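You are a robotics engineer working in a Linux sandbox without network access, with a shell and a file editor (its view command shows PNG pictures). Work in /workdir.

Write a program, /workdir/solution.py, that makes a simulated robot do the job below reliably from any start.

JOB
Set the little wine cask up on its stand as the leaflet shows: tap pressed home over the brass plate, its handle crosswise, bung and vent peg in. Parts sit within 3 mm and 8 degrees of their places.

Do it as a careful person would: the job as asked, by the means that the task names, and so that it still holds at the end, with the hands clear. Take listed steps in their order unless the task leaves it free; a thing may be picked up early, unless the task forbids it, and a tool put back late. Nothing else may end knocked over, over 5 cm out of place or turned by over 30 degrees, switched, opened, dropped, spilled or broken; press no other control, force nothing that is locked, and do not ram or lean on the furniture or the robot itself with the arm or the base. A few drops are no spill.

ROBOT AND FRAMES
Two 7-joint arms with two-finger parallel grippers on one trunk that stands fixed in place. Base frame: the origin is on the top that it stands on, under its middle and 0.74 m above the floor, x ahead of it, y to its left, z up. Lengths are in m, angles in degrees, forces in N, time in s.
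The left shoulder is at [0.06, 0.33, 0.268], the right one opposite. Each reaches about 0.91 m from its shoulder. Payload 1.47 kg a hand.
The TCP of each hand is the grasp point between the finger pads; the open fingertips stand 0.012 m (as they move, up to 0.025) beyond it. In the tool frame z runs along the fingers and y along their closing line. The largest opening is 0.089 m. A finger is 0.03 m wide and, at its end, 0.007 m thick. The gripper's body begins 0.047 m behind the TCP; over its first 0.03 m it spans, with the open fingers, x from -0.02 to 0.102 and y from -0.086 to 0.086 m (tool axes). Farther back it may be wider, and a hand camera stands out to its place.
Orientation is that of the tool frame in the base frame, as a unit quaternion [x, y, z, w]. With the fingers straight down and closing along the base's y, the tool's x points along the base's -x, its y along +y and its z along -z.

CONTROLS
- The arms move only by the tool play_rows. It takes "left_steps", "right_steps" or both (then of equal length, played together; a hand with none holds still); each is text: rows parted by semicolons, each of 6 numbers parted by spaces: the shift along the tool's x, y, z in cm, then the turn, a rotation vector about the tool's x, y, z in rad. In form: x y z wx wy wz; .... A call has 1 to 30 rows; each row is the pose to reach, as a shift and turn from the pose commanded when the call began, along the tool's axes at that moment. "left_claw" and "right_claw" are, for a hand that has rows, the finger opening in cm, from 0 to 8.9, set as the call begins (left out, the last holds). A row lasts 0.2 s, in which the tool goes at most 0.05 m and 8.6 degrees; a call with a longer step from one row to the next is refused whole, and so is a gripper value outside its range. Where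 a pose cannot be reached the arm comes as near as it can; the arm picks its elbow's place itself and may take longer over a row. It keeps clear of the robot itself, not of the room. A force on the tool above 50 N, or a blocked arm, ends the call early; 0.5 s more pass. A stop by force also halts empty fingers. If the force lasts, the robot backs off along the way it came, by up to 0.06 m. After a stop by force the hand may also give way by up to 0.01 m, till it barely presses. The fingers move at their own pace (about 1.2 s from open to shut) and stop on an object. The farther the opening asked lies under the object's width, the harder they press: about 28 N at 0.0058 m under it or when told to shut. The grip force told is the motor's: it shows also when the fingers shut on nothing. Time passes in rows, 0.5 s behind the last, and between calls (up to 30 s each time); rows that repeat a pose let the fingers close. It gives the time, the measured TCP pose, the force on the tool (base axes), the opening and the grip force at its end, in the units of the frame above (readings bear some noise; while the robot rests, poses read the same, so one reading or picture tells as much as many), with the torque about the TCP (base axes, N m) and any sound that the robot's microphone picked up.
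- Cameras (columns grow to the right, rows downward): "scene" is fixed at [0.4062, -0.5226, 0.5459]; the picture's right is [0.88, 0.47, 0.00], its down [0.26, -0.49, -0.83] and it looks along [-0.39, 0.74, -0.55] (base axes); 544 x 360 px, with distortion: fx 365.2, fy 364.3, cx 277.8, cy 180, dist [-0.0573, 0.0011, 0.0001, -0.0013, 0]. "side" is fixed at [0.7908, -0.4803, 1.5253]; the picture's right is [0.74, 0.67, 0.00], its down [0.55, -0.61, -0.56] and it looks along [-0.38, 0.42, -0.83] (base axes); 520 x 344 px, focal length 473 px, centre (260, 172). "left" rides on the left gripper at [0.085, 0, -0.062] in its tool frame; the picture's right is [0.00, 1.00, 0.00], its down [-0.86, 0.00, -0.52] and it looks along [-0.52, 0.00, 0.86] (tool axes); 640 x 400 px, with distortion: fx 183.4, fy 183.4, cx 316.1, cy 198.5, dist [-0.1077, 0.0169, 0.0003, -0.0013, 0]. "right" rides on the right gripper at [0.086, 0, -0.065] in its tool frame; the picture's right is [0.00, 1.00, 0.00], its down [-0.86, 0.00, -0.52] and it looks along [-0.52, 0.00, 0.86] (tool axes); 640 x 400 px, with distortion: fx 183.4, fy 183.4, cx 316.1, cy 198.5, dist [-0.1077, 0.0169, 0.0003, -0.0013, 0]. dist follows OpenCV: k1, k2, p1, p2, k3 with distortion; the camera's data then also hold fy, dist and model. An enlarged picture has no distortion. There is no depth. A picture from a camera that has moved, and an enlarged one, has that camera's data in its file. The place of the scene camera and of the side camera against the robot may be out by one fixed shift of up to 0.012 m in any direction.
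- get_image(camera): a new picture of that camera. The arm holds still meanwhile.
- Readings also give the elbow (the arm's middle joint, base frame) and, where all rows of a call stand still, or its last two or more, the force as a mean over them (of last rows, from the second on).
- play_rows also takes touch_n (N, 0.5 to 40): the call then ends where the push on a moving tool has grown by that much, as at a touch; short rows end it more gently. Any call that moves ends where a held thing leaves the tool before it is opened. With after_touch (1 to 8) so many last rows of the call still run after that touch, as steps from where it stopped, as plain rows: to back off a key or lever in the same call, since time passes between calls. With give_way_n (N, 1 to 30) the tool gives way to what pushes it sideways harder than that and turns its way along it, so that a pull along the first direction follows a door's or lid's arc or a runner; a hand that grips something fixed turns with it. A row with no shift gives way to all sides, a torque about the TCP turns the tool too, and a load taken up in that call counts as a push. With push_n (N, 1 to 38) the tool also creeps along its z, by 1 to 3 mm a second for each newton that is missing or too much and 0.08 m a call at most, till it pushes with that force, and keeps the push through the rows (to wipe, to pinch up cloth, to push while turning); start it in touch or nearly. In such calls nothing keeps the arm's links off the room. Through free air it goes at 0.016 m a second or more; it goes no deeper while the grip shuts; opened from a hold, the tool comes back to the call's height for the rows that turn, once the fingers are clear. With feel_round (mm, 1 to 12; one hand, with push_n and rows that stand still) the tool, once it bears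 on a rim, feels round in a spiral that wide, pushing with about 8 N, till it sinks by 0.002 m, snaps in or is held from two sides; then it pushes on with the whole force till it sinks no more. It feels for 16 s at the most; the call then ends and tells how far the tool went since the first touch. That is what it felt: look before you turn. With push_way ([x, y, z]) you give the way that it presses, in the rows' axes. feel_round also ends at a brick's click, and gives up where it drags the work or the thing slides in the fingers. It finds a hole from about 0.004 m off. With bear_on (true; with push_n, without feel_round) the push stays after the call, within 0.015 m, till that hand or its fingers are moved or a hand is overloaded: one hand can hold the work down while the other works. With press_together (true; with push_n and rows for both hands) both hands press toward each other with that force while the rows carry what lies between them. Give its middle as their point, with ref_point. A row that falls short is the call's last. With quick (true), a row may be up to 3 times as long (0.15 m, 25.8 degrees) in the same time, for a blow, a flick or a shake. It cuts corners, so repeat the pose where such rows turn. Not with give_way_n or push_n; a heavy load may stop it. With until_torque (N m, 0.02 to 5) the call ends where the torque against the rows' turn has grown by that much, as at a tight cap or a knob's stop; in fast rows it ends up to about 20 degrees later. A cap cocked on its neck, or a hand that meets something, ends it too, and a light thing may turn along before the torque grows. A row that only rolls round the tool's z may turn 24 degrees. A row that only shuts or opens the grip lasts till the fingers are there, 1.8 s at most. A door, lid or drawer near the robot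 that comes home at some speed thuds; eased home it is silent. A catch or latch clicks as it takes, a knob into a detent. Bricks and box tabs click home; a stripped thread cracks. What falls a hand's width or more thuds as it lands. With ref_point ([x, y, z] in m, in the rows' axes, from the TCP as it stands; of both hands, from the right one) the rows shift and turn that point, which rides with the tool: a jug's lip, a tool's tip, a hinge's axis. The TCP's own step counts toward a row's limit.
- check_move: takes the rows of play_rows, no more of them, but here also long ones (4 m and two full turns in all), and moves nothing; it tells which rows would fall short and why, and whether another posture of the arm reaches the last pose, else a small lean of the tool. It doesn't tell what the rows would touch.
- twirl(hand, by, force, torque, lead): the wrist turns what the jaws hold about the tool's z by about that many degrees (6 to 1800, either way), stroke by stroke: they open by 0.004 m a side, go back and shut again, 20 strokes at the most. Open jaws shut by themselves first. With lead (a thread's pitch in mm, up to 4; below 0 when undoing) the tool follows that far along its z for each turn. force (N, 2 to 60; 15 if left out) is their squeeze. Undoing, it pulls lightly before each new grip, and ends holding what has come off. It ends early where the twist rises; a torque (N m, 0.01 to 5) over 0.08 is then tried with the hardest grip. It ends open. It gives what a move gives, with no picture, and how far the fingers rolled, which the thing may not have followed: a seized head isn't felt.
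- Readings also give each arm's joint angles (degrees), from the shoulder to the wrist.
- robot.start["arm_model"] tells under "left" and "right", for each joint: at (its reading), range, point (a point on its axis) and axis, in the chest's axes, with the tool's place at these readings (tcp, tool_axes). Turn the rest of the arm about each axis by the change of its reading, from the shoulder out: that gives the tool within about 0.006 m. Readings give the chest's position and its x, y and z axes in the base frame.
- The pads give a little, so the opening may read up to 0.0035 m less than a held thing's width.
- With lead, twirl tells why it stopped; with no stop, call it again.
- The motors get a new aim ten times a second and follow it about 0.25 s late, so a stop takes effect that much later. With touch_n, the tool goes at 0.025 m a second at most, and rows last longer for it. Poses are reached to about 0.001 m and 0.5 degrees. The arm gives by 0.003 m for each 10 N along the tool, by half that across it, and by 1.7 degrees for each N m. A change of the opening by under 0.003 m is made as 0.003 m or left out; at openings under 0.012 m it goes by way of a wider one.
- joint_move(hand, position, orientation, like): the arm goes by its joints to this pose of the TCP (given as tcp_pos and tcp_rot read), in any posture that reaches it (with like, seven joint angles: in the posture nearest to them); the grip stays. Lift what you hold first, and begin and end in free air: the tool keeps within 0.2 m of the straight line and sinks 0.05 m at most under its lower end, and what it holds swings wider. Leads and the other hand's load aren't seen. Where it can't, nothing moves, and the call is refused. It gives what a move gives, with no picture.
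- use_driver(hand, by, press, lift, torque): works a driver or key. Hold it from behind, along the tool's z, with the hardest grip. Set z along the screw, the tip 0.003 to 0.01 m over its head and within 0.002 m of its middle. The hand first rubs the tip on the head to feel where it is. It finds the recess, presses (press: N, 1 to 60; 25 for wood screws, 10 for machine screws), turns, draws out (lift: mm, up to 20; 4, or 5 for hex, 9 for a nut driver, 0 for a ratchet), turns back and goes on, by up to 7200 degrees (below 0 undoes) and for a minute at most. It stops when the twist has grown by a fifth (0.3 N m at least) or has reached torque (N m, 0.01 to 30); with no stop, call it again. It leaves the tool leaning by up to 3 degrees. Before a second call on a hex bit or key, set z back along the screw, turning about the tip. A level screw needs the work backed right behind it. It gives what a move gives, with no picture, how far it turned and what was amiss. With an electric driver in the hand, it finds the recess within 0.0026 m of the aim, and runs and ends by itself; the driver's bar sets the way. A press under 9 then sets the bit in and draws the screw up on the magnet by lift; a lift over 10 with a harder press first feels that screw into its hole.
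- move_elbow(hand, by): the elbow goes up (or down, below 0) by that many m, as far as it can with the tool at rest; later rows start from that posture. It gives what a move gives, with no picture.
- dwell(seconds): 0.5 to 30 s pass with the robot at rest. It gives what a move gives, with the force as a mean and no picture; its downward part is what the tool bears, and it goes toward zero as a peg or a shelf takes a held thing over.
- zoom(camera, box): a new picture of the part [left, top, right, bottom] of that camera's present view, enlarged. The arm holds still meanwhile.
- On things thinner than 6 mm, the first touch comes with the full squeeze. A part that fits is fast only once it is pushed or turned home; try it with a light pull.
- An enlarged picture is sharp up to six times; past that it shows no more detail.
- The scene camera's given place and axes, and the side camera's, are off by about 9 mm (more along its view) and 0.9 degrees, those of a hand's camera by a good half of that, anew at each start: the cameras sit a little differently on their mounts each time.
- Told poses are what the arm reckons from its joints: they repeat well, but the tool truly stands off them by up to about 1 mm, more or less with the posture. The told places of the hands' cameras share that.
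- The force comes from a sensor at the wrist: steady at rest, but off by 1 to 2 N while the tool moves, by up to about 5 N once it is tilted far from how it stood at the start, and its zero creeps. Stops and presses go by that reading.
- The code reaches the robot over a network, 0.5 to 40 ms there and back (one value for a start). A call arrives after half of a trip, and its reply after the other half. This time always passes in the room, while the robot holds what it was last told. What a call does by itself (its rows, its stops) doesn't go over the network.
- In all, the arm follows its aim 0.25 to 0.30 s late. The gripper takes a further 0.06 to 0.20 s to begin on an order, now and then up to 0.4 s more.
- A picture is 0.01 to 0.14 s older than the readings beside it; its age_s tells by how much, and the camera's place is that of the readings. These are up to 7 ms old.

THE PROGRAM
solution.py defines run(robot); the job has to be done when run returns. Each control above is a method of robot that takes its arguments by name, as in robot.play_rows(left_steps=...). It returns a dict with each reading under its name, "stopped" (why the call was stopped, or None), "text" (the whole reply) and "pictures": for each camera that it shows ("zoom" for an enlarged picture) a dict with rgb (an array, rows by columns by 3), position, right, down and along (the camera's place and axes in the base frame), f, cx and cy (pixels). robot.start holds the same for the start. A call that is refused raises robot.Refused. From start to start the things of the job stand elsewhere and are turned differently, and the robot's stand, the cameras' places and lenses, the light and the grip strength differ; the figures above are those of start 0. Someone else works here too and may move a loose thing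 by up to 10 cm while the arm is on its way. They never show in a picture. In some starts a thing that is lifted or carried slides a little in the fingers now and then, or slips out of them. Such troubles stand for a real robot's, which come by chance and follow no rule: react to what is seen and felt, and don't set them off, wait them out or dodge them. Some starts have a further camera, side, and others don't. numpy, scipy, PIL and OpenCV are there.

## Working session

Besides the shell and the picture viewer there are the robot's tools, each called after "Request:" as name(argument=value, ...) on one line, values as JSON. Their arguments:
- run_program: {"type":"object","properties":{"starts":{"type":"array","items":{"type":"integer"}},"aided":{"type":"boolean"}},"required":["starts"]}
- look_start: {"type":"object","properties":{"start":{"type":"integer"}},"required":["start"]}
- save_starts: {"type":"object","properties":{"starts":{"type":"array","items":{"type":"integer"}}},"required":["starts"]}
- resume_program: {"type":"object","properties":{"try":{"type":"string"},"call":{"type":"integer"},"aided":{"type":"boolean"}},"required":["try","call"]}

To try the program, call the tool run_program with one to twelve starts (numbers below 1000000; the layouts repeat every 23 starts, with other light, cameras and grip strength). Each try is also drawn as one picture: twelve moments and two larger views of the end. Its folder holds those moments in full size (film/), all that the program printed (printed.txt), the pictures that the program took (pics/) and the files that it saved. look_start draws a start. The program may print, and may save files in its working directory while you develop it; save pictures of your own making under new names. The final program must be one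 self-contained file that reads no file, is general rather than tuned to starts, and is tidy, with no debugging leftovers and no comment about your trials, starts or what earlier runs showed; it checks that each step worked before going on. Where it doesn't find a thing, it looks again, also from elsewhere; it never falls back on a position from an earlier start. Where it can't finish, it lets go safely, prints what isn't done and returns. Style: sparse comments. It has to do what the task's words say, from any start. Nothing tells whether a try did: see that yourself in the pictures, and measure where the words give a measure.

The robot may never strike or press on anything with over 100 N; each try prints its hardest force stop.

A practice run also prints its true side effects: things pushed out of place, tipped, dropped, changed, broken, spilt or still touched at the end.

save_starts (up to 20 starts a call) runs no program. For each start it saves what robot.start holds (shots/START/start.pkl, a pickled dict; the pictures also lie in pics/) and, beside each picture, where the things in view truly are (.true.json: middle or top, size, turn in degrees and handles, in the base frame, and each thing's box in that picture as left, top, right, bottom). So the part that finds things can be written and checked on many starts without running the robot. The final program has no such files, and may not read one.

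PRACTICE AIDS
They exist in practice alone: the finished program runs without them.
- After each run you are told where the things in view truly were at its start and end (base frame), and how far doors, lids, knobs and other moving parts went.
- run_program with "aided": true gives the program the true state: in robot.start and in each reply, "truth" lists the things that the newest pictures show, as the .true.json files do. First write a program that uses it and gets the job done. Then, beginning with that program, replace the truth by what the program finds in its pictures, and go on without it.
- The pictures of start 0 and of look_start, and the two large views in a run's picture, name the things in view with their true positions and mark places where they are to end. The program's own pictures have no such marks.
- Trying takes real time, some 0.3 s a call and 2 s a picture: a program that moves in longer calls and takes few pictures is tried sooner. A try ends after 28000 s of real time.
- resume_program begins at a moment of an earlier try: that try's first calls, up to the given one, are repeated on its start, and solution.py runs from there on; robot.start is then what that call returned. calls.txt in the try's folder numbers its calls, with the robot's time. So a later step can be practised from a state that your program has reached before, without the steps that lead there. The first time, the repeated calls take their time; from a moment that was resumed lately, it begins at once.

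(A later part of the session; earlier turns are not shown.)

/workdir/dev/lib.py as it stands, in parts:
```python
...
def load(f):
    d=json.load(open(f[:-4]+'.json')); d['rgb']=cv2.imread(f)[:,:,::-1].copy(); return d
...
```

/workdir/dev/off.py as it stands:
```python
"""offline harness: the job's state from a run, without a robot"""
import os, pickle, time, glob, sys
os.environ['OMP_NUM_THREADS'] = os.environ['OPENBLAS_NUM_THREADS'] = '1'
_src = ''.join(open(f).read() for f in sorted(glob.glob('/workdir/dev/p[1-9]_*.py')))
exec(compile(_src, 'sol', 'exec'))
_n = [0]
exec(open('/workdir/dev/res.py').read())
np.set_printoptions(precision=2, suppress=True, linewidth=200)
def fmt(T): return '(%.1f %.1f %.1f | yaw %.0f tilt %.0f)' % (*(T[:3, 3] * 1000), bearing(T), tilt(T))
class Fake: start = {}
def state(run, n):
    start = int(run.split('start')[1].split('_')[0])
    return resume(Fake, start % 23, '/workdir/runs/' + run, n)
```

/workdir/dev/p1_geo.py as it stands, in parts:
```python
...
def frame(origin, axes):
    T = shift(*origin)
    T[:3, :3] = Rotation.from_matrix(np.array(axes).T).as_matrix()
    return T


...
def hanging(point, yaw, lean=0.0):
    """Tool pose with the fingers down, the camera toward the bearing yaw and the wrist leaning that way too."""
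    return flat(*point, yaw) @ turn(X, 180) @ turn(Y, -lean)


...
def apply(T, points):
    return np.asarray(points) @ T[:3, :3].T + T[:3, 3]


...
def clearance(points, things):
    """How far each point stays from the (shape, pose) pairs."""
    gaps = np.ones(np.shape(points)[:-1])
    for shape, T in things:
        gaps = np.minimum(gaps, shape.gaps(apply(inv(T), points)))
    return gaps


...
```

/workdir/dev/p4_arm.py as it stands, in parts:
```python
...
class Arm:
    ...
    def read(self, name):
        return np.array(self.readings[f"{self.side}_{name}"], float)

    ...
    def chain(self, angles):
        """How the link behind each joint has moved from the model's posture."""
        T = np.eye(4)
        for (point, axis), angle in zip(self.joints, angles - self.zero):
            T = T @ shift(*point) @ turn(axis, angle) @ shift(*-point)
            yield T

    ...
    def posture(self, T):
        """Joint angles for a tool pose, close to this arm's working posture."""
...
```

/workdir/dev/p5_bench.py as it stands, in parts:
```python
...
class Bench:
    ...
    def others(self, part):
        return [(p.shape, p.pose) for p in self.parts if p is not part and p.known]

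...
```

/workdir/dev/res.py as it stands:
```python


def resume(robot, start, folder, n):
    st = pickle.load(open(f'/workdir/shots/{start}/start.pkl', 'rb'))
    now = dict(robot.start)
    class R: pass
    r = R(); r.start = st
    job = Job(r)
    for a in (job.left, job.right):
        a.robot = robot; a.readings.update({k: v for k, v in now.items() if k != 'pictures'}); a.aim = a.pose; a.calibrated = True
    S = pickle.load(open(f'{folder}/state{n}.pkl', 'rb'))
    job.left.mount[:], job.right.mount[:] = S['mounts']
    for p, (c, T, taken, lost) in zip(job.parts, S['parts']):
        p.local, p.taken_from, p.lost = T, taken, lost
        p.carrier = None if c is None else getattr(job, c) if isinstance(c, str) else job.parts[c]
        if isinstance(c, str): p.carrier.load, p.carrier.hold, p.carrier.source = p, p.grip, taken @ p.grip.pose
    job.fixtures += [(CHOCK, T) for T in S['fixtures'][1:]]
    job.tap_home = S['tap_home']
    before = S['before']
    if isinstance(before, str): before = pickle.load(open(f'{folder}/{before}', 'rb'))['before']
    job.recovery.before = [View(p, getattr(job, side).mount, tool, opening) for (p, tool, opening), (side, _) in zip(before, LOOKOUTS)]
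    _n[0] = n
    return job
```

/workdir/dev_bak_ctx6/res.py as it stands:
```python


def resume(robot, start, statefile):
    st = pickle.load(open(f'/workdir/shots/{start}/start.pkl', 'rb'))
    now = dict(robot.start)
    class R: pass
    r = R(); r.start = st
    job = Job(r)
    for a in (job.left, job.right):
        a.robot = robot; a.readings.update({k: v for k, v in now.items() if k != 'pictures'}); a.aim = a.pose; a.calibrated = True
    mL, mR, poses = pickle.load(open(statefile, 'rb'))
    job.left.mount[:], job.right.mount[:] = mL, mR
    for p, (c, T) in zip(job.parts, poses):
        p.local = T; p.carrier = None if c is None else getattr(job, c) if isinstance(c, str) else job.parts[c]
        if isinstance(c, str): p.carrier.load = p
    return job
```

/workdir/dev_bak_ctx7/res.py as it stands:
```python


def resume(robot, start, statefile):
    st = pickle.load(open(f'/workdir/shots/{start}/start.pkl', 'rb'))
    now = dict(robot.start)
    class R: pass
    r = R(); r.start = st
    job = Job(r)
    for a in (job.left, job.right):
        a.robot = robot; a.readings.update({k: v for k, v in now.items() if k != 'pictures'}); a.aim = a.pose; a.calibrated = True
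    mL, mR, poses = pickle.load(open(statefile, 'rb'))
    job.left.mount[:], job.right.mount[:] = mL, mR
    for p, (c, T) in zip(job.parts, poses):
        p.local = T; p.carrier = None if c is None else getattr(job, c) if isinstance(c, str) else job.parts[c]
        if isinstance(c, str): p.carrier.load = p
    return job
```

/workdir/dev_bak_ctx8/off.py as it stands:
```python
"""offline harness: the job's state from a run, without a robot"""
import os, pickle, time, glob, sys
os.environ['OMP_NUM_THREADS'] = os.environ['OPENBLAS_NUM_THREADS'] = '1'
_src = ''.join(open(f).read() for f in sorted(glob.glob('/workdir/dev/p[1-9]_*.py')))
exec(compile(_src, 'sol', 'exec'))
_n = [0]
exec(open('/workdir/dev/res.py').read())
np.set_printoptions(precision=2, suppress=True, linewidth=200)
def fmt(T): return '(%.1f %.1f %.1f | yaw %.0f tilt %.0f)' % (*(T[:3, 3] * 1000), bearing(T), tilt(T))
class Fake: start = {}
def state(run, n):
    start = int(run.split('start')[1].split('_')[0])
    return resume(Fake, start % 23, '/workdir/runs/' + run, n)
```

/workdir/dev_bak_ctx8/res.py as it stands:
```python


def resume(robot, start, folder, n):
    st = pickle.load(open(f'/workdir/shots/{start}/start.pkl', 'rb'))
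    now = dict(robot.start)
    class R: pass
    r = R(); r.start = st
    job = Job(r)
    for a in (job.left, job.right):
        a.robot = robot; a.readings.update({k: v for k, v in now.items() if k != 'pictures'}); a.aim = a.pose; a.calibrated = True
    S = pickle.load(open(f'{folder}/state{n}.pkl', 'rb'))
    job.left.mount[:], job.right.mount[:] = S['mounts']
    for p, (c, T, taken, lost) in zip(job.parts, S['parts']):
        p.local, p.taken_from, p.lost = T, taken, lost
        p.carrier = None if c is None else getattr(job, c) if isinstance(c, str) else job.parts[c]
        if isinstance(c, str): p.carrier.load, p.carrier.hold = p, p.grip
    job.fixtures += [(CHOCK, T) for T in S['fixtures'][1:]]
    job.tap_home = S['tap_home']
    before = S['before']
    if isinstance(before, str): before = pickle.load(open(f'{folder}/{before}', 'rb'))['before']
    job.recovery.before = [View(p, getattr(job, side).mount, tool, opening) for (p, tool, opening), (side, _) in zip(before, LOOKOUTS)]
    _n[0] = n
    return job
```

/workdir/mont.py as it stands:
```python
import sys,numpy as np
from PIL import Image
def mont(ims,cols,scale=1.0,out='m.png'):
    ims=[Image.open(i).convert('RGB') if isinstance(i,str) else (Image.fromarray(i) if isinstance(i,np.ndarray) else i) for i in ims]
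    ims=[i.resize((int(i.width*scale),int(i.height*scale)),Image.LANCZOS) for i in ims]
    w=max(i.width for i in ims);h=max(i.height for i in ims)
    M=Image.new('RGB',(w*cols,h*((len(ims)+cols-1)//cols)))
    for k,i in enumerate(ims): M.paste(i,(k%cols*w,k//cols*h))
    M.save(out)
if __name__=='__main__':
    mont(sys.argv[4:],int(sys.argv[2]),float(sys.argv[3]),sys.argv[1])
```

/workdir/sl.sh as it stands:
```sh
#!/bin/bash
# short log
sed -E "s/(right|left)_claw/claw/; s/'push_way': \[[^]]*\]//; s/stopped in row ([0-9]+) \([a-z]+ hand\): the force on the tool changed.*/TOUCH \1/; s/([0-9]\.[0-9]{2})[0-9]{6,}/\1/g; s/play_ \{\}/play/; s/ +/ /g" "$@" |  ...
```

```bash
cd /workdir; awk '/#31[0-9] /{f=1} f' runs/032_start4/log.txt | ./sl.sh | cut -c1-190 | grep -v "^ #.*play.*{'claw" | head -150
```

```text
 #310 t=498.2 l joint {} (172.3 89.8 235.9 | yaw 84.32 tilt 179.74) F [0.5 0.2 0.2] M [-0.04 0.07 0. ] op 42.0/0N [112. -14. -40. 127. 170. -65. -18.]
 see v311 cask (174.2 99.1 103.6 | yaw 83.98 tilt 0.62) m 0.85 moved [-0.63 -1.03 -0.00 | 0.28 0.10 -0.23] fit162
>> take bung #311
 #313 t=500.9 l joint {} (253.8 249.9 229.7 | yaw 87.25 tilt 179.02) F [ 0.6 -0.1 -0.1] M [ 0. 0.09 -0.01] op 37.9/0N [ 78. -30. -39. 138. 161. -67. -42.]
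 #314 t=503.0 l joint {} (175.6 475.4 224.0 | yaw 89.60 tilt 179.84) F [ 0.7 -0.1 0.2] M [ 0.02 0.1 -0.01] op 37.9/0N [ 17. -42. -40. 145. 153. -72. -96.]
 #315 t=504.8 l play (175.3 475.5 115.8 | yaw 89.60 tilt 179.84) F [0.7 0. 0.1] M [0. 0.1 0. ] op 37.9/0N 
 see v316 bung (175.5 474.9 18.3 | yaw 89.74 tilt 0.07) m 0.85 moved [-0.47 0.20 -0.02 | -0.01 -0.00 -0.00] fit163
 #317 t=505.9 l play (175.9 475.4 81.1 | yaw 89.60 tilt 179.84) F [ 0.7 0. -0.1] M [0.01 0.1 0. ] op 37.9/0N 
 #318 t=508.1 l play_ {'touch_n': 5} (175.6 475.1 45.8 | yaw 89.51 tilt 179.89) F [ 0.6 0.1 -0.2] M [-0.01 0.08 -0.01] op 37.9/0N 
 #320 t=512.1 l play_ {'touch_n': 15} (175.5 475.4 71.2 | yaw 89.60 tilt 179.84) F [ 0.5 0.1 -0.2] M [-0.02 0.07 -0.02] op 25.2/28N 
 #321 t=513.0 l play (175.0 475.1 109.8 | yaw 89.60 tilt 179.84) F [ 0.9 0. -0.3] M [ 0. 0.14 -0.01] op 25.2/28N 
 #322 t=513.9 l play (177.0 477.3 109.4 | yaw 93.78 tilt 176.72) F [ 0.5 -0.1 0. ] M [0.01 0.07 0. ] op 25.2/28N 
DROPPED bung above (175.5 477.4 82.1 | yaw 93.79 tilt 3.23) #323
!! feed staged drop
!! set_plug staged drop
== after set_plug bung #323
>> set_up bung #323
>> find bung #323
 #325 t=518.5 l play (176.9 477.0 220.6 | yaw 93.79 tilt 176.69) F [ 0.6 -0.1 -0.1] M [ 0.01 0.09 -0.01] op 60.4/0N 
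 #326 t=524.3 l joint {} (145.4 477.8 219.6 | yaw -0.00 tilt 179.84) F [0.5 0.2 0. ] M [-0.02 0.07 -0.01] op 60.4/0N [ 5. -43. -37. 148. 154. -71. 165.]
 #327 t=525.7 l play (144.9 477.1 145.7 | yaw -0.11 tilt 179.74) F [ 0.5 -0.1 0. ] M [ 0.01 0.07 -0.01] op 60.4/0N 
 #329 t=527.1 l play (145.5 477.5 220.0 | yaw -0.11 tilt 179.84) F [ 0.6 -0.1 0.1] M [ 0.01 0.09 -0.01] op 60.4/0N 
 #330 t=532.8 l joint {} (175.7 447.5 220.1 | yaw 89.84 tilt 179.84) F [0.7 0. 0.2] M [-0.01 0.11 -0.01] op 60.4/0N [ 22. -46. -37. 149. 153. -73. -87.]
 #331 t=534.2 l play (175.1 446.9 145.2 | yaw 89.84 tilt 179.84) F [ 0.8 0.4 -0.2] M [-0.06 0.12 0. ] op 60.4/0N 
 #333 t=535.6 l play (175.0 447.2 220.7 | yaw 89.84 tilt 179.84) F [0.7 0.1 0. ] M [-0.01 0.11 -0.01] op 60.4/0N 
 #334 t=539.5 l joint {} (175.4 507.4 220.1 | yaw -89.84 tilt 179.84) F [0.5 0.1 0. ] M [-0.02 0.07 -0.01] op 60.4/0N [ 10. -35. -45. 140. 155. -68. 71.]
 #335 t=540.9 l play (175.2 507.2 145.7 | yaw -89.92 tilt 179.84) F [0.6 0. 0.1] M [ 0. 0.09 -0.01] op 60.4/0N 
 tumbled bung views [328, 332, 336] spot [175.47 477.38 17.64] r 34 -> (169.3 510.7 24.9 | yaw -89.57 tilt 67.50) x-axis [ 0.01 -1. 0.03] m 0.31 7.7s
>> overview #336
 #337 t=550.0 l play (174.8 507.2 220.5 | yaw -89.92 tilt 179.84) F [0.7 0.1 0. ] M [-0.01 0.1 -0.01] op 60.4/0N 
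 #338 t=554.3 l joint {} (299.6 600.3 249.7 | yaw 90.16 tilt 179.68) F [0.4 0. 0.1] M [ 0. 0.06 -0.01] op 60.4/0N [ 67. -31. -91. 107. 148. -76. -105.]
 #340 t=557.4 r joint {} (169.8 -119.9 280.2 | yaw -0.23 tilt 180.00) F [ 0.3 0.2 -0.4] M [-0.03 0.07 0.01] op 0.0/23N [ 45. -51. 12. 147. 10. 83. 51.]
 #343 t=560.4 r joint {} (190.1 140.7 280.0 | yaw 0.23 tilt 179.68) F [ 0.4 -0.1 0. ] M [0.01 0.07 0.01] op 0.0/22N [ 39. 3. 36. 106. -2. 72. 76.]
 #345 t=562.3 r joint {} (330.1 -150.5 250.1 | yaw -0.11 tilt 179.84) F [0.4 0.4 0.1] M [-0.06 0.06 0. ] op 0.0/22N [ 18. -30. 13. 141. 7. 69. 27.]
 #347 t=570.2 l joint {} (169.8 520.3 279.9 | yaw -0.12 tilt 179.68) F [0.5 0.2 0.1] M [-0.03 0.08 -0.01] op 0.0/23N [ 10. -36. -43. 131. 156. -78. 158.]
 #350 t=576.1 l joint {} (147.3 478.1 219.2 | yaw -0.23 tilt 179.74) F [ 0.3 -0.1 0.1] M [ 0.02 0.05 -0.01] op 60.4/0N [ 5. -43. -37. 147. 154. -71. 165.]
 #351 t=577.6 l play (147.7 478.3 128.2 | yaw -0.23 tilt 180.00) F [0.6 0. 0.2] M [ 0.01 0.09 -0.01] op 60.4/0N 
 #353 t=579.3 l play (147.5 478.3 220.3 | yaw -0.23 tilt 179.84) F [ 0.6 -0.2 0.3] M [ 0.04 0.09 -0.01] op 60.4/0N 
 #354 t=584.9 l joint {} (178.0 448.2 220.1 | yaw 89.84 tilt 179.84) F [0.6 0.1 0.3] M [-0.02 0.09 -0.01] op 60.4/0N [ 22. -46. -37. 149. 153. -73. -87.]
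 #355 t=586.5 l play (178.2 448.1 128.5 | yaw 89.84 tilt 179.84) F [0.8 0. 0.4] M [ 0. 0.12 -0.01] op 60.4/0N 
 #357 t=588.1 l play (177.6 448.4 219.9 | yaw 89.84 tilt 179.74) F [0.3 0. 0.2] M [-0.01 0.04 -0.02] op 60.4/0N 
 #358 t=592.0 l joint {} (177.9 509.0 219.7 | yaw -89.84 tilt 179.84) F [ 0.3 -0.2 0. ] M [ 0.03 0.05 -0.01] op 60.4/0N [ 10. -34. -45. 140. 155. -68. 71.]
 #359 t=593.6 l play (177.3 507.8 128.1 | yaw -89.84 tilt 179.74) F [0.5 0. 0.6] M [-0.01 0.09 -0.01] op 60.4/0N 
 tumbled bung views [352, 356, 360] spot [177.8 478.3 0. ] r 34 -> (184.6 475.9 23.0 | yaw 89.83 tilt 80.76) x-axis [0. 1. 0.02] m 0.30 7.1s
 #361 t=602.4 l play (177.3 508.7 220.3 | yaw -89.92 tilt 179.89) F [0.8 0.1 0.2] M [-0.02 0.13 -0.01] op 60.4/0N 
 #362 t=603.8 l joint {} (185.8 420.9 220.0 | yaw -90.00 tilt 179.84) F [0.5 0. 0. ] M [ 0.01 0.07 -0.02] op 60.4/0N [ 26. -46. -33. 150. 156. -72. 100.]
 #363 t=605.3 l play (186.1 420.7 127.6 | yaw -90.00 tilt 179.84) F [0.3 0. 0.3] M [-0.01 0.05 -0.01] op 60.4/0N 
 #365 t=607.0 l play (185.9 420.7 220.3 | yaw -90.00 tilt 179.89) F [0.8 0. 0.1] M [ 0. 0.11 -0.02] op 60.4/0N 
 #366 t=610.0 l joint {} (207.0 369.0 219.4 | yaw 134.82 tilt 179.89) F [ 0.7 -0.1 0.3] M [ 0.01 0.1 -0.01] op 60.4/0N [ 45. -45. -32. 150. 157. -72. -16.]
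 #367 t=611.6 l play (207.0 369.7 128.0 | yaw 134.87 tilt 179.84) F [ 0.8 -0.1 0.3] M [ 0.01 0.1 -0.01] op 60.4/0N 
 #369 t=613.3 l play (207.1 369.6 220.1 | yaw 134.87 tilt 179.74) F [ 0.6 -0.1 0.2] M [ 0.01 0.08 -0.01] op 60.4/0N 
 #370 t=616.8 l joint {} (205.9 390.7 219.5 | yaw 0.11 tilt 179.84) F [0.5 0.1 0.1] M [-0.01 0.08 -0.01] op 60.4/0N [ 42. -46. -34. 150. 155. -72. -156.]
 #371 t=618.4 l play (206.0 391.0 127.8 | yaw 0.11 tilt 179.89) F [ 0.5 -0.1 0.2] M [ 0.02 0.08 -0.01] op 60.4/0N 
 tumbled bung views [364, 368, 372] spot [186.1 390.7 0. ] r 34 -> (177.8 382.6 29.9 | yaw 178.92 tilt 65.45) x-axis [-1. 0.02 -0. ] m 0.86 7.5s
 #373 t=627.5 l play (205.7 390.7 220.8 | yaw 0.11 tilt 179.74) F [0.5 0. 0. ] M [-0.01 0.07 -0.02] op 60.4/0N 
 #374 t=633.3 l joint {} (178.4 411.7 219.6 | yaw -89.84 tilt 179.74) F [0.9 0.1 0.2] M [-0.01 0.14 -0.01] op 60.4/0N [ 27. -48. -31. 152. 156. -73. 103.]
 #375 t=634.7 l play (177.4 411.8 145.8 | yaw -90.00 tilt 179.84) F [0.5 0.1 0.4] M [-0.01 0.08 -0.01] op 60.4/0N 
 #377 t=636.1 l play (177.5 411.9 220.0 | yaw -90.00 tilt 179.77) F [ 1. -0.1 0. ] M [ 0.02 0.16 -0.01] op 60.4/0N 
 #378 t=641.9 l joint {} (197.7 382.4 219.8 | yaw 0.23 tilt 179.68) F [0.6 0.4 0.3] M [-0.06 0.1 -0.01] op 60.4/0N [ 44. -48. -33. 151. 155. -74. -152.]
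 #379 t=643.3 l play (197.4 381.7 145.4 | yaw -0.23 tilt 179.89) F [0.6 0. 0.4] M [ 0. 0.08 -0.01] op 60.4/0N 
 #381 t=644.7 l play (197.4 381.9 221.1 | yaw -0.23 tilt 179.84) F [ 0.8 -0.2 0.1] M [ 0.02 0.12 -0.01] op 60.4/0N 
 #382 t=646.2 l joint {} (191.8 396.2 220.3 | yaw 45.03 tilt 179.84) F [0.7 0. 0.2] M [-0.01 0.11 -0.01] op 60.4/0N [ 38. -49. -33. 151. 155. -74. -112.]
 #383 t=647.6 l play (192.1 396.2 145.7 | yaw 44.77 tilt 179.89) F [0.5 0.2 0.1] M [-0.04 0.08 -0.01] op 60.4/0N 
 tumbled bung views [376, 380, 384] spot [177.84 382.13 17.85] r 18 -> (177.9 382.6 29.9 | yaw 179.14 tilt 65.44) x-axis [-1. 0.02 -0. ] m 0.87 7.1s
>> pick_up bung #384
 plan left part (177.9 382.6 29.9 | yaw 89.23 tilt 65.44) tool (178.1 398.6 47.7 | yaw 89.23 tilt 169.56) w 26 station (175.7 475.4 24.8 | yaw 104.74 tilt 0.07) tool (178.1 466.1 46.8 | yaw 
 #386 t=662.0 l play (191.9 396.2 220.4 | yaw 44.77 tilt 179.74) F [ 0.7 -0.2 0.2] M [ 0.02 0.11 -0.01] op 34.3/0N 
 #387 t=663.8 l joint {} (185.2 431.4 220.0 | yaw 72.11 tilt 151.97) F [0.3 0.3 0.9] M [-0.1 0. 0.01] op 34.3/0N [ 49. -30. -34. 153. 146. -80. -69.]
 #388 t=665.8 l joint {} (178.3 466.6 220.4 | yaw 104.27 tilt 125.04) F [-0.1 1.3 1.6] M [-0.3 -0.05 0.01] op 34.3/0N [ 62. -15. -37. 164. 135. -81. -16.]
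 #389 t=667.5 l play (178.1 466.3 108.2 | yaw 104.62 tilt 124.96) F [0. 0.9 1.7] M [-0.28 -0.05 0. ] op 34.3/0N 
 see v390 tray hole (175.6 444.4 0.3 | yaw 89.74 tilt 0.07) m 0.99 moved [-0.99 -0.07 -0.00 | -0.00 -0.00 -0.00] fit228
 #391 t=669.4 l play (177.8 466.1 220.2 | yaw 104.55 tilt 125.32) F [-0.3 1.2 1.5] M [-0.29 -0.07 -0.02] op 34.3/0N 
 #392 t=671.0 l joint {} (178.1 432.4 220.5 | yaw 96.41 tilt 154.82) F [0.4 0.5 1. ] M [-0.12 0.02 0.03] op 34.3/0N [ 45. -30. -38. 150. 149. -80. -54.]
 #393 t=672.3 l joint {} (178.2 398.3 219.9 | yaw 89.11 tilt 169.62) F [ 0.8 0.1 -0.2] M [-0.01 0.12 -0.03] op 34.3/0N [ 33. -52. -40. 150. 159. -75. -80.]
 #394 t=674.3 l play (178.1 398.3 87.3 | yaw 89.05 tilt 169.61) F [ 0.8 -0.4 0.3] M [ 0.06 0.12 -0.03] op 34.3/0N 
 see v395 bung (177.7 382.0 30.0 | yaw 89.23 tilt 65.32) m 0.91 moved [-0.36 0.20 -0.46 | 0.15 -0.12 -0.00] fit229
 #396 t=675.2 l play (177.8 398.4 68.3 | yaw 89.05 tilt 169.61) F [ 0.8 -0.2 -0.1] M [ 0.03 0.12 -0.03] op 34.3/0N 
 #397 t=676.6 l play_ {'touch_n': 5} (177.8 398.6 47.7 | yaw 89.05 tilt 169.61) F [ 0.9 -0.1 0.4] M [ 0.02 0.13 -0.03] op 34.3/0N 
 #399 t=680.7 l play_ {'touch_n': 15} (177.8 398.2 73.0 | yaw 89.05 tilt 169.61) F [ 0.8 0. -0.7] M [-0.01 0.11 -0.03] op 26.0/28N 
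>> set_down #399
 #400 t=682.9 l play (177.6 398.3 220.3 | yaw 89.12 tilt 169.70) F [ 1.1 0.1 -0.3] M [-0.01 0.16 -0.04] op 25.6/28N 
 #401 t=684.4 l joint {} (178.0 431.9 220.8 | yaw 95.80 tilt 154.38) F [0.5 0.4 1. ] M [-0.1 0.02 0.03] op 25.6/28N [ 45. -30. -38. 150. 149. -80. -54.]
 #402 t=686.0 l joint {} (178.1 465.7 220.3 | yaw 104.71 tilt 125.15) F [-0.1 0.7 2. ] M [-0.29 -0.07 -0.02] op 25.6/28N [ 63. -16. -37. 164. 135. -81. -16.]
 #403 t=688.2 l play (178.2 465.6 76.9 | yaw 104.51 tilt 125.19) F [0.3 1. 1.6] M [-0.28 -0.02 0.04] op 25.6/28N 
 see v404 held bung (176.9 472.1 54.7 | yaw 104.87 tilt 4.79) m 0.86 moved [-2.45 -0.53 0.28 | 0.45 4.62 -0.04] fit230
 #405 t=689.9 l play_ {'touch_n': 4} (176.8 465.8 62.1 | yaw 105.73 tilt 120.70) F [-0.3 0.8 1.6] M [-0.27 -0.07 -0.03] op 25.6/27N 
 see v406 held bung (175.4 474.0 40.3 | yaw 104.68 tilt 0.52) m 0.87 moved [-0.03 0.06 -0.19 | -0.11 -0.69 -0.00] fit237
 #407 t=691.2 l play (178.0 466.0 56.1 | yaw 106.01 tilt 121.20) F [-0.1 0.8 1.3] M [-0.24 -0.04 0. ] op 25.6/28N 
 #408 t=692.4 l play (177.5 466.7 54.0 | yaw 105.22 tilt 120.98) F [-0.1 1.2 1.4] M [-0.28 -0.05 0. ] op 25.6/28N 
 #409 t=693.5 l play (177.5 466.5 52.7 | yaw 105.31 tilt 120.92) F [-0.1 1.1 1.6] M [-0.28 -0.05 0.01] op 25.6/28N 
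 #410 t=694.7 l play (177.5 466.8 52.4 | yaw 105.13 tilt 120.79) F [0.3 1. 3.5] M [-0.25 -0.04 0.03] op 25.6/28N 
 #411 t=695.9 l play (177.5 466.7 52.4 | yaw 105.04 tilt 120.91) F [0.2 1.2 1.8] M [-0.29 -0.04 0.03] op 25.6/28N 
 #412 t=696.7 l play (177.5 466.9 58.2 | yaw 105.04 tilt 120.91) F [0. 1. 1.3] M [-0.25 -0.04 0. ] op 25.6/28N 
 see v413 held bung (175.7 475.1 36.3 | yaw 104.59 tilt 0.40) m 0.90 moved [0.14 0.23 -0.13 | -0.20 -0.16 0.00] fit238
 #414 t=697.9 l play (178.3 466.0 56.8 | yaw 104.73 tilt 121.61) F [0.1 0.8 1.8] M [-0.29 -0.05 0.01] op 25.6/28N 
 #415 t=699.1 l play (178.4 465.8 55.0 | yaw 104.73 tilt 121.61) F [0. 0.8 1.5] M [-0.26 -0.05 -0.01] op 25.6/28N 
 #416 t=700.3 l play (178.1 465.9 53.8 | yaw 104.73 tilt 121.61) F [-0.3 1.1 1.5] M [-0.28 -0.06 -0.03] op 25.6/28N 
 #417 t=701.5 l play (178.5 466.0 51.8 | yaw 104.73 tilt 121.61) F [0. 1. 1.7] M [-0.29 -0.05 0.01] op 25.6/28N 
 #418 t=702.7 l play (178.3 465.7 50.7 | yaw 104.85 tilt 121.65) F [-0.1 0.5 1.8] M [-0.28 -0.04 0.02] op 25.6/28N 
 #419 t=703.9 l play (178.4 465.7 50.6 | yaw 104.58 tilt 121.59) F [-1.8 -1.9 4.6] M [-0.34 0. 0.03] op 25.6/28N 
 #420 t=705.0 l play (178.4 465.6 50.5 | yaw 104.73 tilt 121.61) F [-0.5 0.8 1.6] M [-0.29 -0.04 0. ] op 25.6/28N 
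 #421 t=705.8 l play (178.4 465.9 55.9 | yaw 104.73 tilt 121.61) F [0. 1.1 1.4] M [-0.28 -0.04 0.02] op 25.6/29N 
 see v422 held bung (176.8 474.0 34.0 | yaw 104.67 tilt 0.59) m 0.80 moved [0.11 -0.26 0.14 | 0.05 0.25 0.00] fit239
 #423 t=707.1 l play (176.3 466.1 56.7 | yaw 105.16 tilt 120.90) F [0. 0.9 1.6] M [-0.29 -0.05 0. ] op 25.6/28N 
 #424 t=708.3 l play (176.2 465.9 54.3 | yaw 105.16 tilt 120.90) F [-0.1 1. 1.6] M [-0.29 -0.06 -0.01] op 25.6/28N 
 #425 t=709.4 l play (176.3 465.7 52.9 | yaw 105.16 tilt 120.90) F [0.1 0.9 1.9] M [-0.31 -0.05 0.01] op 25.6/28N 
 #426 t=710.6 l play (176.4 465.9 52.1 | yaw 105.04 tilt 120.91) F [0.5 1.1 2. ] M [-0.29 -0.06 0. ] op 25.6/28N 
 #427 t=711.8 l play (177.2 465.5 50.8 | yaw 105.31 tilt 120.92) F [1.2 0.5 3.9] M [-0.29 -0.09 -0.02] op 25.6/28N 
 #428 t=713.0 l play (177.2 465.5 50.8 | yaw 105.19 tilt 120.87) F [1.4 0.6 3.7] M [-0.29 -0.08 -0.01] op 25.6/28N 
 #429 t=714.1 l play (177.3 465.5 50.8 | yaw 105.04 tilt 120.91) F [0.1 0.8 2.1] M [-0.29 -0.07 -0.01] op 25.6/28N 
 #430 t=715.3 l play (177.1 465.3 49.8 | yaw 105.07 tilt 121.01) F [0. 0.4 1.7] M [-0.31 -0.05 0. ] op 25.6/27N 
 #431 t=716.5 l play (177.1 465.3 47.8 | yaw 105.16 tilt 120.90) F [-0.1 1.1 1.5] M [-0.3 -0.05 0. ] op 25.6/28N 
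 #432 t=717.7 l play (177.0 465.3 46.7 | yaw 105.16 tilt 120.90) F [-0.1 0.9 1.6] M [-0.29 -0.06 -0.01] op 25.6/28N 
 #434 t=720.8 l play (176.9 465.0 96.8 | yaw 105.16 tilt 120.90) F [-0.1 1.2 1.4] M [-0.27 -0.05 0. ] op 34.3/0N 
>> find bung #434
 #436 t=724.4 l play (177.5 465.9 219.9 | yaw 105.13 tilt 121.09) F [0.1 1. 1.7] M [-0.28 -0.04 0.01] op 60.4/0N 
 EXC #436 left joint_move (177.5 465.9 219.9 | yaw 105.13 tilt 121.09) the left arm refused: it found no way there; nothing moved | None snap
 EXC #436 left joint_move (177.5 465.9 219.9 | yaw 105.13 tilt 121.09) the left arm refused: it found no way there; nothing moved | None snap
 #437 t=728.9 l joint {} (144.8 473.8 220.1 | yaw 0.11 tilt 179.84) F [0.7 0. 0.2] M [ 0. 0.12 -0.01] op 60.4/0N [ 4. -44. -36. 148. 155. -71. 165.]
 #438 t=730.3 l play (145.5 473.6 144.5 | yaw -0.11 tilt 179.77) F [0.6 0.1 0.4] M [-0.02 0.09 -0.01] op 60.4/0N 
 #440 t=731.7 l play (145.2 474.0 219.9 | yaw -0.11 tilt 179.84) F [0.6 0.1 0.1] M [-0.01 0.09 -0.01] op 60.4/0N 
 #441 t=737.3 l joint {} (175.9 443.4 220.2 | yaw 89.84 tilt 179.84) F [0.6 0.1 0.5] M [-0.02 0.09 -0.01] op 60.4/0N [ 23. -47. -36. 149. 153. -73. -86.]
 #442 t=738.7 l play (175.5 443.5 144.3 | yaw 89.84 tilt 179.74) F [0.7 0. 0.6] M [-0.01 0.1 -0.01] op 60.4/0N 
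 #444 t=740.1 l play (175.1 444.0 220.5 | yaw 89.84 tilt 179.68) F [0.8 0.3 0.2] M [-0.05 0.12 -0.01] op 60.4/0N 
 #445 t=744.0 l joint {} (175.4 503.9 220.3 | yaw -90.08 tilt 179.84) F [ 0.3 -0.1 0.6] M [ 0. 0.05 -0.01] op 60.4/0N [ 10. -35. -44. 141. 154. -68. 72.]
 #446 t=745.4 l play (175.6 503.4 143.8 | yaw -90.16 tilt 179.74) F [ 0.8 -0.1 0.6] M [0.01 0.12 0. ] op 60.4/0N 
 tumbled bung views [439, 443, 447] spot [175.37 473.68 16.4 ] r 34 -> (175.4 474.9 18.6 | yaw 101.20 tilt 0.26) x-axis [-0.19 0.98 0. ] m 0.91 7.9s
 #448 t=754.8 l play (175.6 503.7 221.2 | yaw -90.16 tilt 179.84) F [0.4 0.1 0.2] M [-0.02 0.07 -0.01] op 60.4/0N 
 #449 t=757.4 l joint {} (145.3 474.8 220.1 | yaw 0.23 tilt 179.77) F [0.7 0. 0.4] M [ 0. 0.11 -0.01] op 60.4/0N [ 4. -44. -36. 148. 155. -71. 165.]
 #450 t=759.0 l play (144.8 475.0 133.9 | yaw 0.11 tilt 179.84) F [ 0.4 -0.1 0.5] M [ 0.01 0.05 -0.01] op 60.4/0N 
 #452 t=760.6 l play (145.0 474.9 220.2 | yaw 0.11 tilt 179.77) F [ 0.7 -0.1 0. ] M [ 0.02 0.11 -0.01] op 60.4/0N 
 #453 t=766.2 l joint {} (175.5 444.9 220.0 | yaw 90.16 tilt 179.66) F [0.7 0.1 0.3] M [-0.01 0.1 -0.01] op 60.4/0N [ 23. -47. -36. 149. 153. -73. -86.]
 #454 t=767.8 l play (175.0 444.3 133.2 | yaw 90.00 tilt 179.77) F [0.6 0. 0.6] M [-0.01 0.09 -0.01] op 60.4/0N 
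 #456 t=769.5 l play (175.5 445.3 221.1 | yaw 90.16 tilt 179.74) F [0.8 0. 0.2] M [-0.01 0.12 -0.01] op 60.4/0N 
 #457 t=773.3 l joint {} (175.5 505.1 220.4 | yaw -90.00 tilt 179.89) F [ 0.6 -0.1 0.2] M [ 0.01 0.09 -0.01] op 60.4/0N [ 10. -35. -44. 141. 155. -68. 72.]
 #458 t=774.9 l play (175.8 504.8 133.2 | yaw -90.08 tilt 179.74) F [0.7 0. 0.5] M [0. 0.1 0. ] op 60.4/0N 
 tumbled bung views [451, 455, 459] spot [175.44 474.94 5.56] r 18 -> (175.4 474.8 19.4 | yaw 101.20 tilt 0.24) x-axis [-0.19 0.98 -0. ] m 0.88 6.3s
 #460 t=783.3 l play (174.7 504.8 221.0 | yaw -90.08 tilt 179.84) F [0.8 0. 0.2] M [-0.01 0.13 -0.01] op 60.4/0N 
 #461 t=787.1 l joint {} (175.1 475.0 219.9 | yaw 100.39 tilt 179.84) F [ 0.6 -0.1 0.2] M [0.01 0.1 0. ] op 60.4/0N [ 16. -42. -40. 146. 153. -71. -86.]
 #462 t=788.9 l play (174.8 474.4 116.5 | yaw 100.55 tilt 179.89) F [0.7 0. 0. ] M [-0.01 0.09 -0.01] op 60.4/0N 
RESULT ok bung calls 323-462
>> set_plug bung #462
>> feed bung #462
 #463 t=790.7 l play (174.6 474.8 224.8 | yaw 100.55 tilt 179.84) F [ 0.6 -0.2 0. ] M [ 0.02 0.08 -0.01] op 60.4/0N 
 #464 t=792.7 l joint {} (253.5 248.8 230.2 | yaw 92.27 tilt 178.69) F [ 0.5 -0.1 0. ] M [ 0.01 0.08 -0.01] op 60.4/0N [ 78. -29. -39. 138. 162. -67. -37.]
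 #465 t=794.4 l joint {} (173.5 89.4 235.8 | yaw 84.16 tilt 179.89) F [0.5 0.1 0.5] M [-0.02 0.08 -0.01] op 60.4/0N [113. -14. -40. 127. 170. -64. -18.]
 MISS v466 cask (171.7 92.4 102.3 | yaw 84.01 tilt 0.33) m 0.39 moved [-6.92 1.74 -1.40 | -0.43 -0.17 0.03] fit272
!! feed the cask was not seen
!! set_plug the cask was not seen
== after set_plug bung #466
```

```bash
cd /workdir; ls runs/032_start4/film | head -20; ls runs/032_start4/pics | grep -E "^(3[0-9][0-9]|4[67][0-9])" | tr '\n' ' '; cat runs/032_start4/printed.txt | tail -20; python3 mont.py m.png 2 1.0 runs/032_start4/v311.jpg runs/032_start4/v466.jpg runs/032_start4/v468.jpg runs/032_start4/v476.jpg
```

```text
00_0s.png
01_22s.png
02_60s.png
03_85s.png
04_109s.png
05_167s.png
06_222s.png
07_349s.png
08_433s.png
09_536s.png
10_744s.png
11_804s.png
300_zoom.json 300_zoom.png 302_zoom.json 302_zoom.png 308_zoom.json 308_zoom.png 309_zoom.json 309_zoom.png 315_zoom.json 315_zoom.png 316_zoom.json 316_zoom.png 322_zoom.json 322_zoom.png 331_zoom.json 331_zoom.png 334_zoom.json 334_zoom.png 344_zoom.json 344_zoom.png 348_zoom.json 348_zoom.png 351_zoom.json 351_zoom.png 356_zoom.json 356_zoom.png 369_zoom.json 369_zoom.png 373_zoom.json 373_zoom.png 378_zoom.json 378_zoom.png 383_right.json 383_right.png 386_right.json 386_right.png 391_left.json 391_left.png 395_zoom.json 395_zoom.png 399_zoom.json 399_zoom.png 469_zoom.json 469_zoom.png cask on the saddles: staged drop
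bung in: staged drop
bung in: the cask was not seen
bung in: the cask was not seen
bung in: the cask was not seen
bung in: the cask was not seen
bung in: the cask was not seen
bung in: the cask was not seen
Not done: bung in; vent peg in; last look at the handle; last look at the cask
```

View /workdir/m.png

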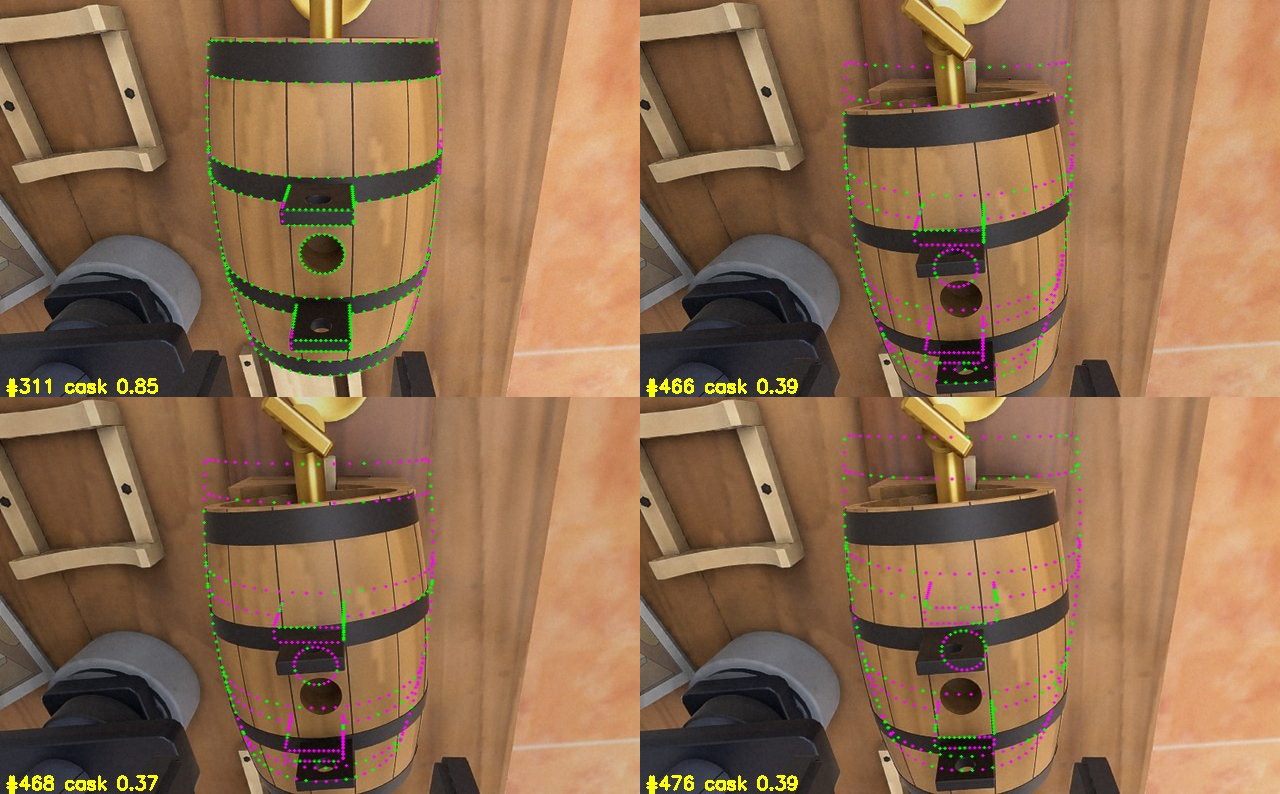

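```bash
cd /workdir; python3 mont.py m.png 2 1.0 runs/032_start4/pics/386_right.png runs/032_start4/film/09_536s.png runs/032_start4/film/10_744s.png runs/032_start4/film/11_804s.png; grep -n -E "^(3[2-9][0-9]|4[0-9][0-9])" runs/032_start4/calls.txt | head -5
```

```text
320:320 512.1 s play_rows
321:321 513.0 s play_rows
322:322 513.9 s play_rows
323:323 515.3 s play_rows
324:324 516.7 s play_rows
```

View /workdir/m.png

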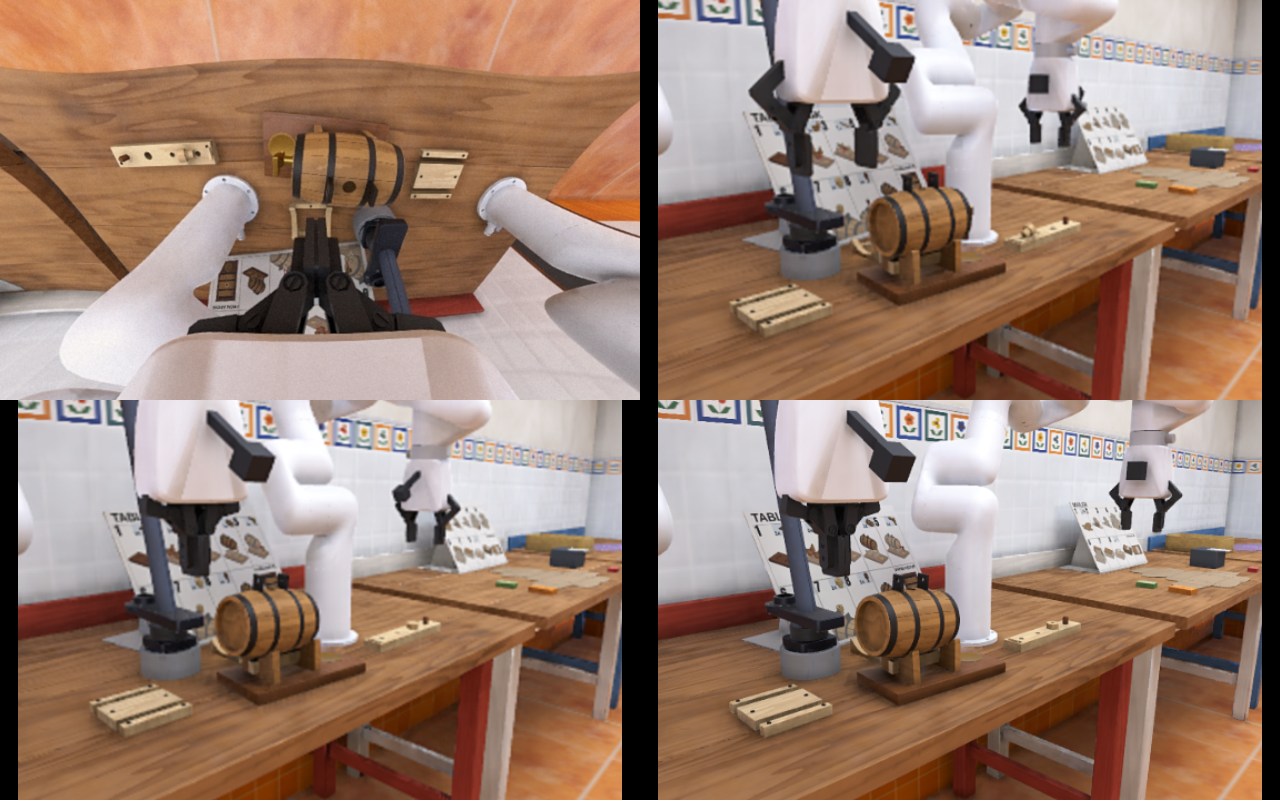

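```bash
cd /workdir/dev; cat > o10.py <<'E'
exec(open('off.py').read())
job=state('032_start4',323); a=job.left
print([ (p*1000).round() for p,_ in a.joints], [ax.round(2) for _,ax in a.joints], a.zero, fmt(a.home))
T=frame((.178,.4653,.0467),np.eye(3))
for name,T in (('station',hanging((.177,.4653,.0467),105,-59)),('hi',hanging((.178,.4653,.22),105,-55))):
    q=a.posture(T); print(name,q.round())
    pts=[apply(l,p) for l,(p,_) in zip(a.chain(q),a.joints)]
    print(np.array(pts)*1000)
    elbow,wrist,_,flange=pts[3:]
    limb=np.linspace([elbow,flange],wrist,8)
    print(clearance(limb,job.others(job.bung)).T*1000)
print(fmt(job.cask.pose),fmt(job.handle.pose))
E
python3 o10.py; grep -A3 -E "^ *#(40[3-9]) " ../runs/032_start4/log.txt | head -3; python3 - <<'E'
import pickle
s=pickle.load(open('/workdir/shots/4/start.pkl','rb'))
print(s['arm_model']['left'])
E
```

```text
[array([ 60., 330., 268.]), array([ 60., 330., 268.]), array([ 57., 258., 552.]), array([ 58., 309., 565.]), array([ 66., 654., 502.]), array([ 66., 654., 502.]), array([ 68., 730., 405.])] [array([ 0.,  0., -1.]), array([-1.  ,  0.04,  0.  ]), array([ 0.01,  0.24, -0.97]), array([-1.  ,  0.02, -0.  ]), array([-0.02, -0.92,  0.39]), array([-1.  ,  0.02,  0.  ]), array([ 0., -0.,  1.])] [-87.76 -14.19  -0.96 127.34  -0.31  66.83  91.37] (68.0 730.5 254.9 | yaw 180 tilt 180)
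station [ 67.  48. -33. 153. 158. -34. -19.]
[[ 59.9  330.   268.1 ]
 [ 59.9  330.   268.1 ]
 [144.95 130.77 465.46]
 [183.02 114.82 432.99]
 [265.6  231.74 112.32]
 [265.6  231.74 112.32]
 [210.21 341.23 123.8 ]]
[[254.54 208.95 163.36 117.77  72.18  49.59  52.4   62.07]
 [105.47 102.27 100.61  95.24  80.53  65.83  56.36  62.07]]
hi [ 67. -16. -41. 164. 135. -82. -15.]
[[ 59.9  330.   268.1 ]
 [ 59.9  330.   268.1 ]
 [ 28.46 403.6  550.01]
 [ 75.04 381.91 560.89]
 [259.68 234.15 301.28]
 [259.68 234.15 301.28]
 [209.73 346.73 305.87]]
[[383.77 346.71 309.65 272.59 235.53 198.46 161.4  124.34]
 [178.23 162.99 151.   150.27 149.54 145.04 129.81 124.34]]
(174.2 99.1 103.6 | yaw 84 tilt 1) (184.3 194.3 94.5 | yaw 84 tilt 1)
   #403 t=688.2 l play_ {} (178.2 465.6 76.9 | yaw 104.51 tilt 125.19) F [0.3 1.  1.6] M [-0.28 -0.02  0.04] op 25.6/28N  
  see v404 held bung (176.9 472.1 54.7 | yaw 104.87 tilt 4.79) m 0.86 moved [-2.45 -0.53 0.28 | 0.45 4.62 -0.04] fit230
   #405 t=689.9 l play_ {'touch_n': 4} (176.8 465.8 62.1 | yaw 105.73 tilt 120.70) F [-0.3  0.8  1.6] M [-0.27 -0.07 -0.03] op 25.6/27N  
{'at': [-87.76, -14.19, -0.96, 127.34, -0.31, 66.83, 91.37], 'range': [[-175.0, 175.0], [-116.0, 118.0], [-175.0, 175.0], [-3.0, 181.0], [-175.0, 175.0], [-95.0, 178.0], [-175.0, 175.0]], 'point': [[0.06, 0.33, 0.0], [0.06, 0.33, 0.0], [0.0572, 0.2582, 0.2841], [0.0583, 0.3091, 0.297], [0.0665, 0.6544, 0.2336], [0.0665, 0.6544, 0.2336], [0.0683, 0.7304, 0.1366]], 'axis': [[0.0, 0.0, -1.0], [-0.9992, 0.0391, 0.0], [0.0096, 0.245, -0.9695], [-0.9997, 0.0228, -0.0041], [-0.0226, -0.9192, 0.3931], [-0.9997, 0.025, 0.0009], [0.0009, -0.0004, 1.0]], 'slides': [False, False, False, False, False, False, False], 'tcp': [0.0681, 0.7305, -0.0132], 'tool_axes': [[-1.0, 0.0011, 0.0009], [0.0011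, 1.0, 0.0004], [-0.0009, 0.0004, -1.0]]}
```

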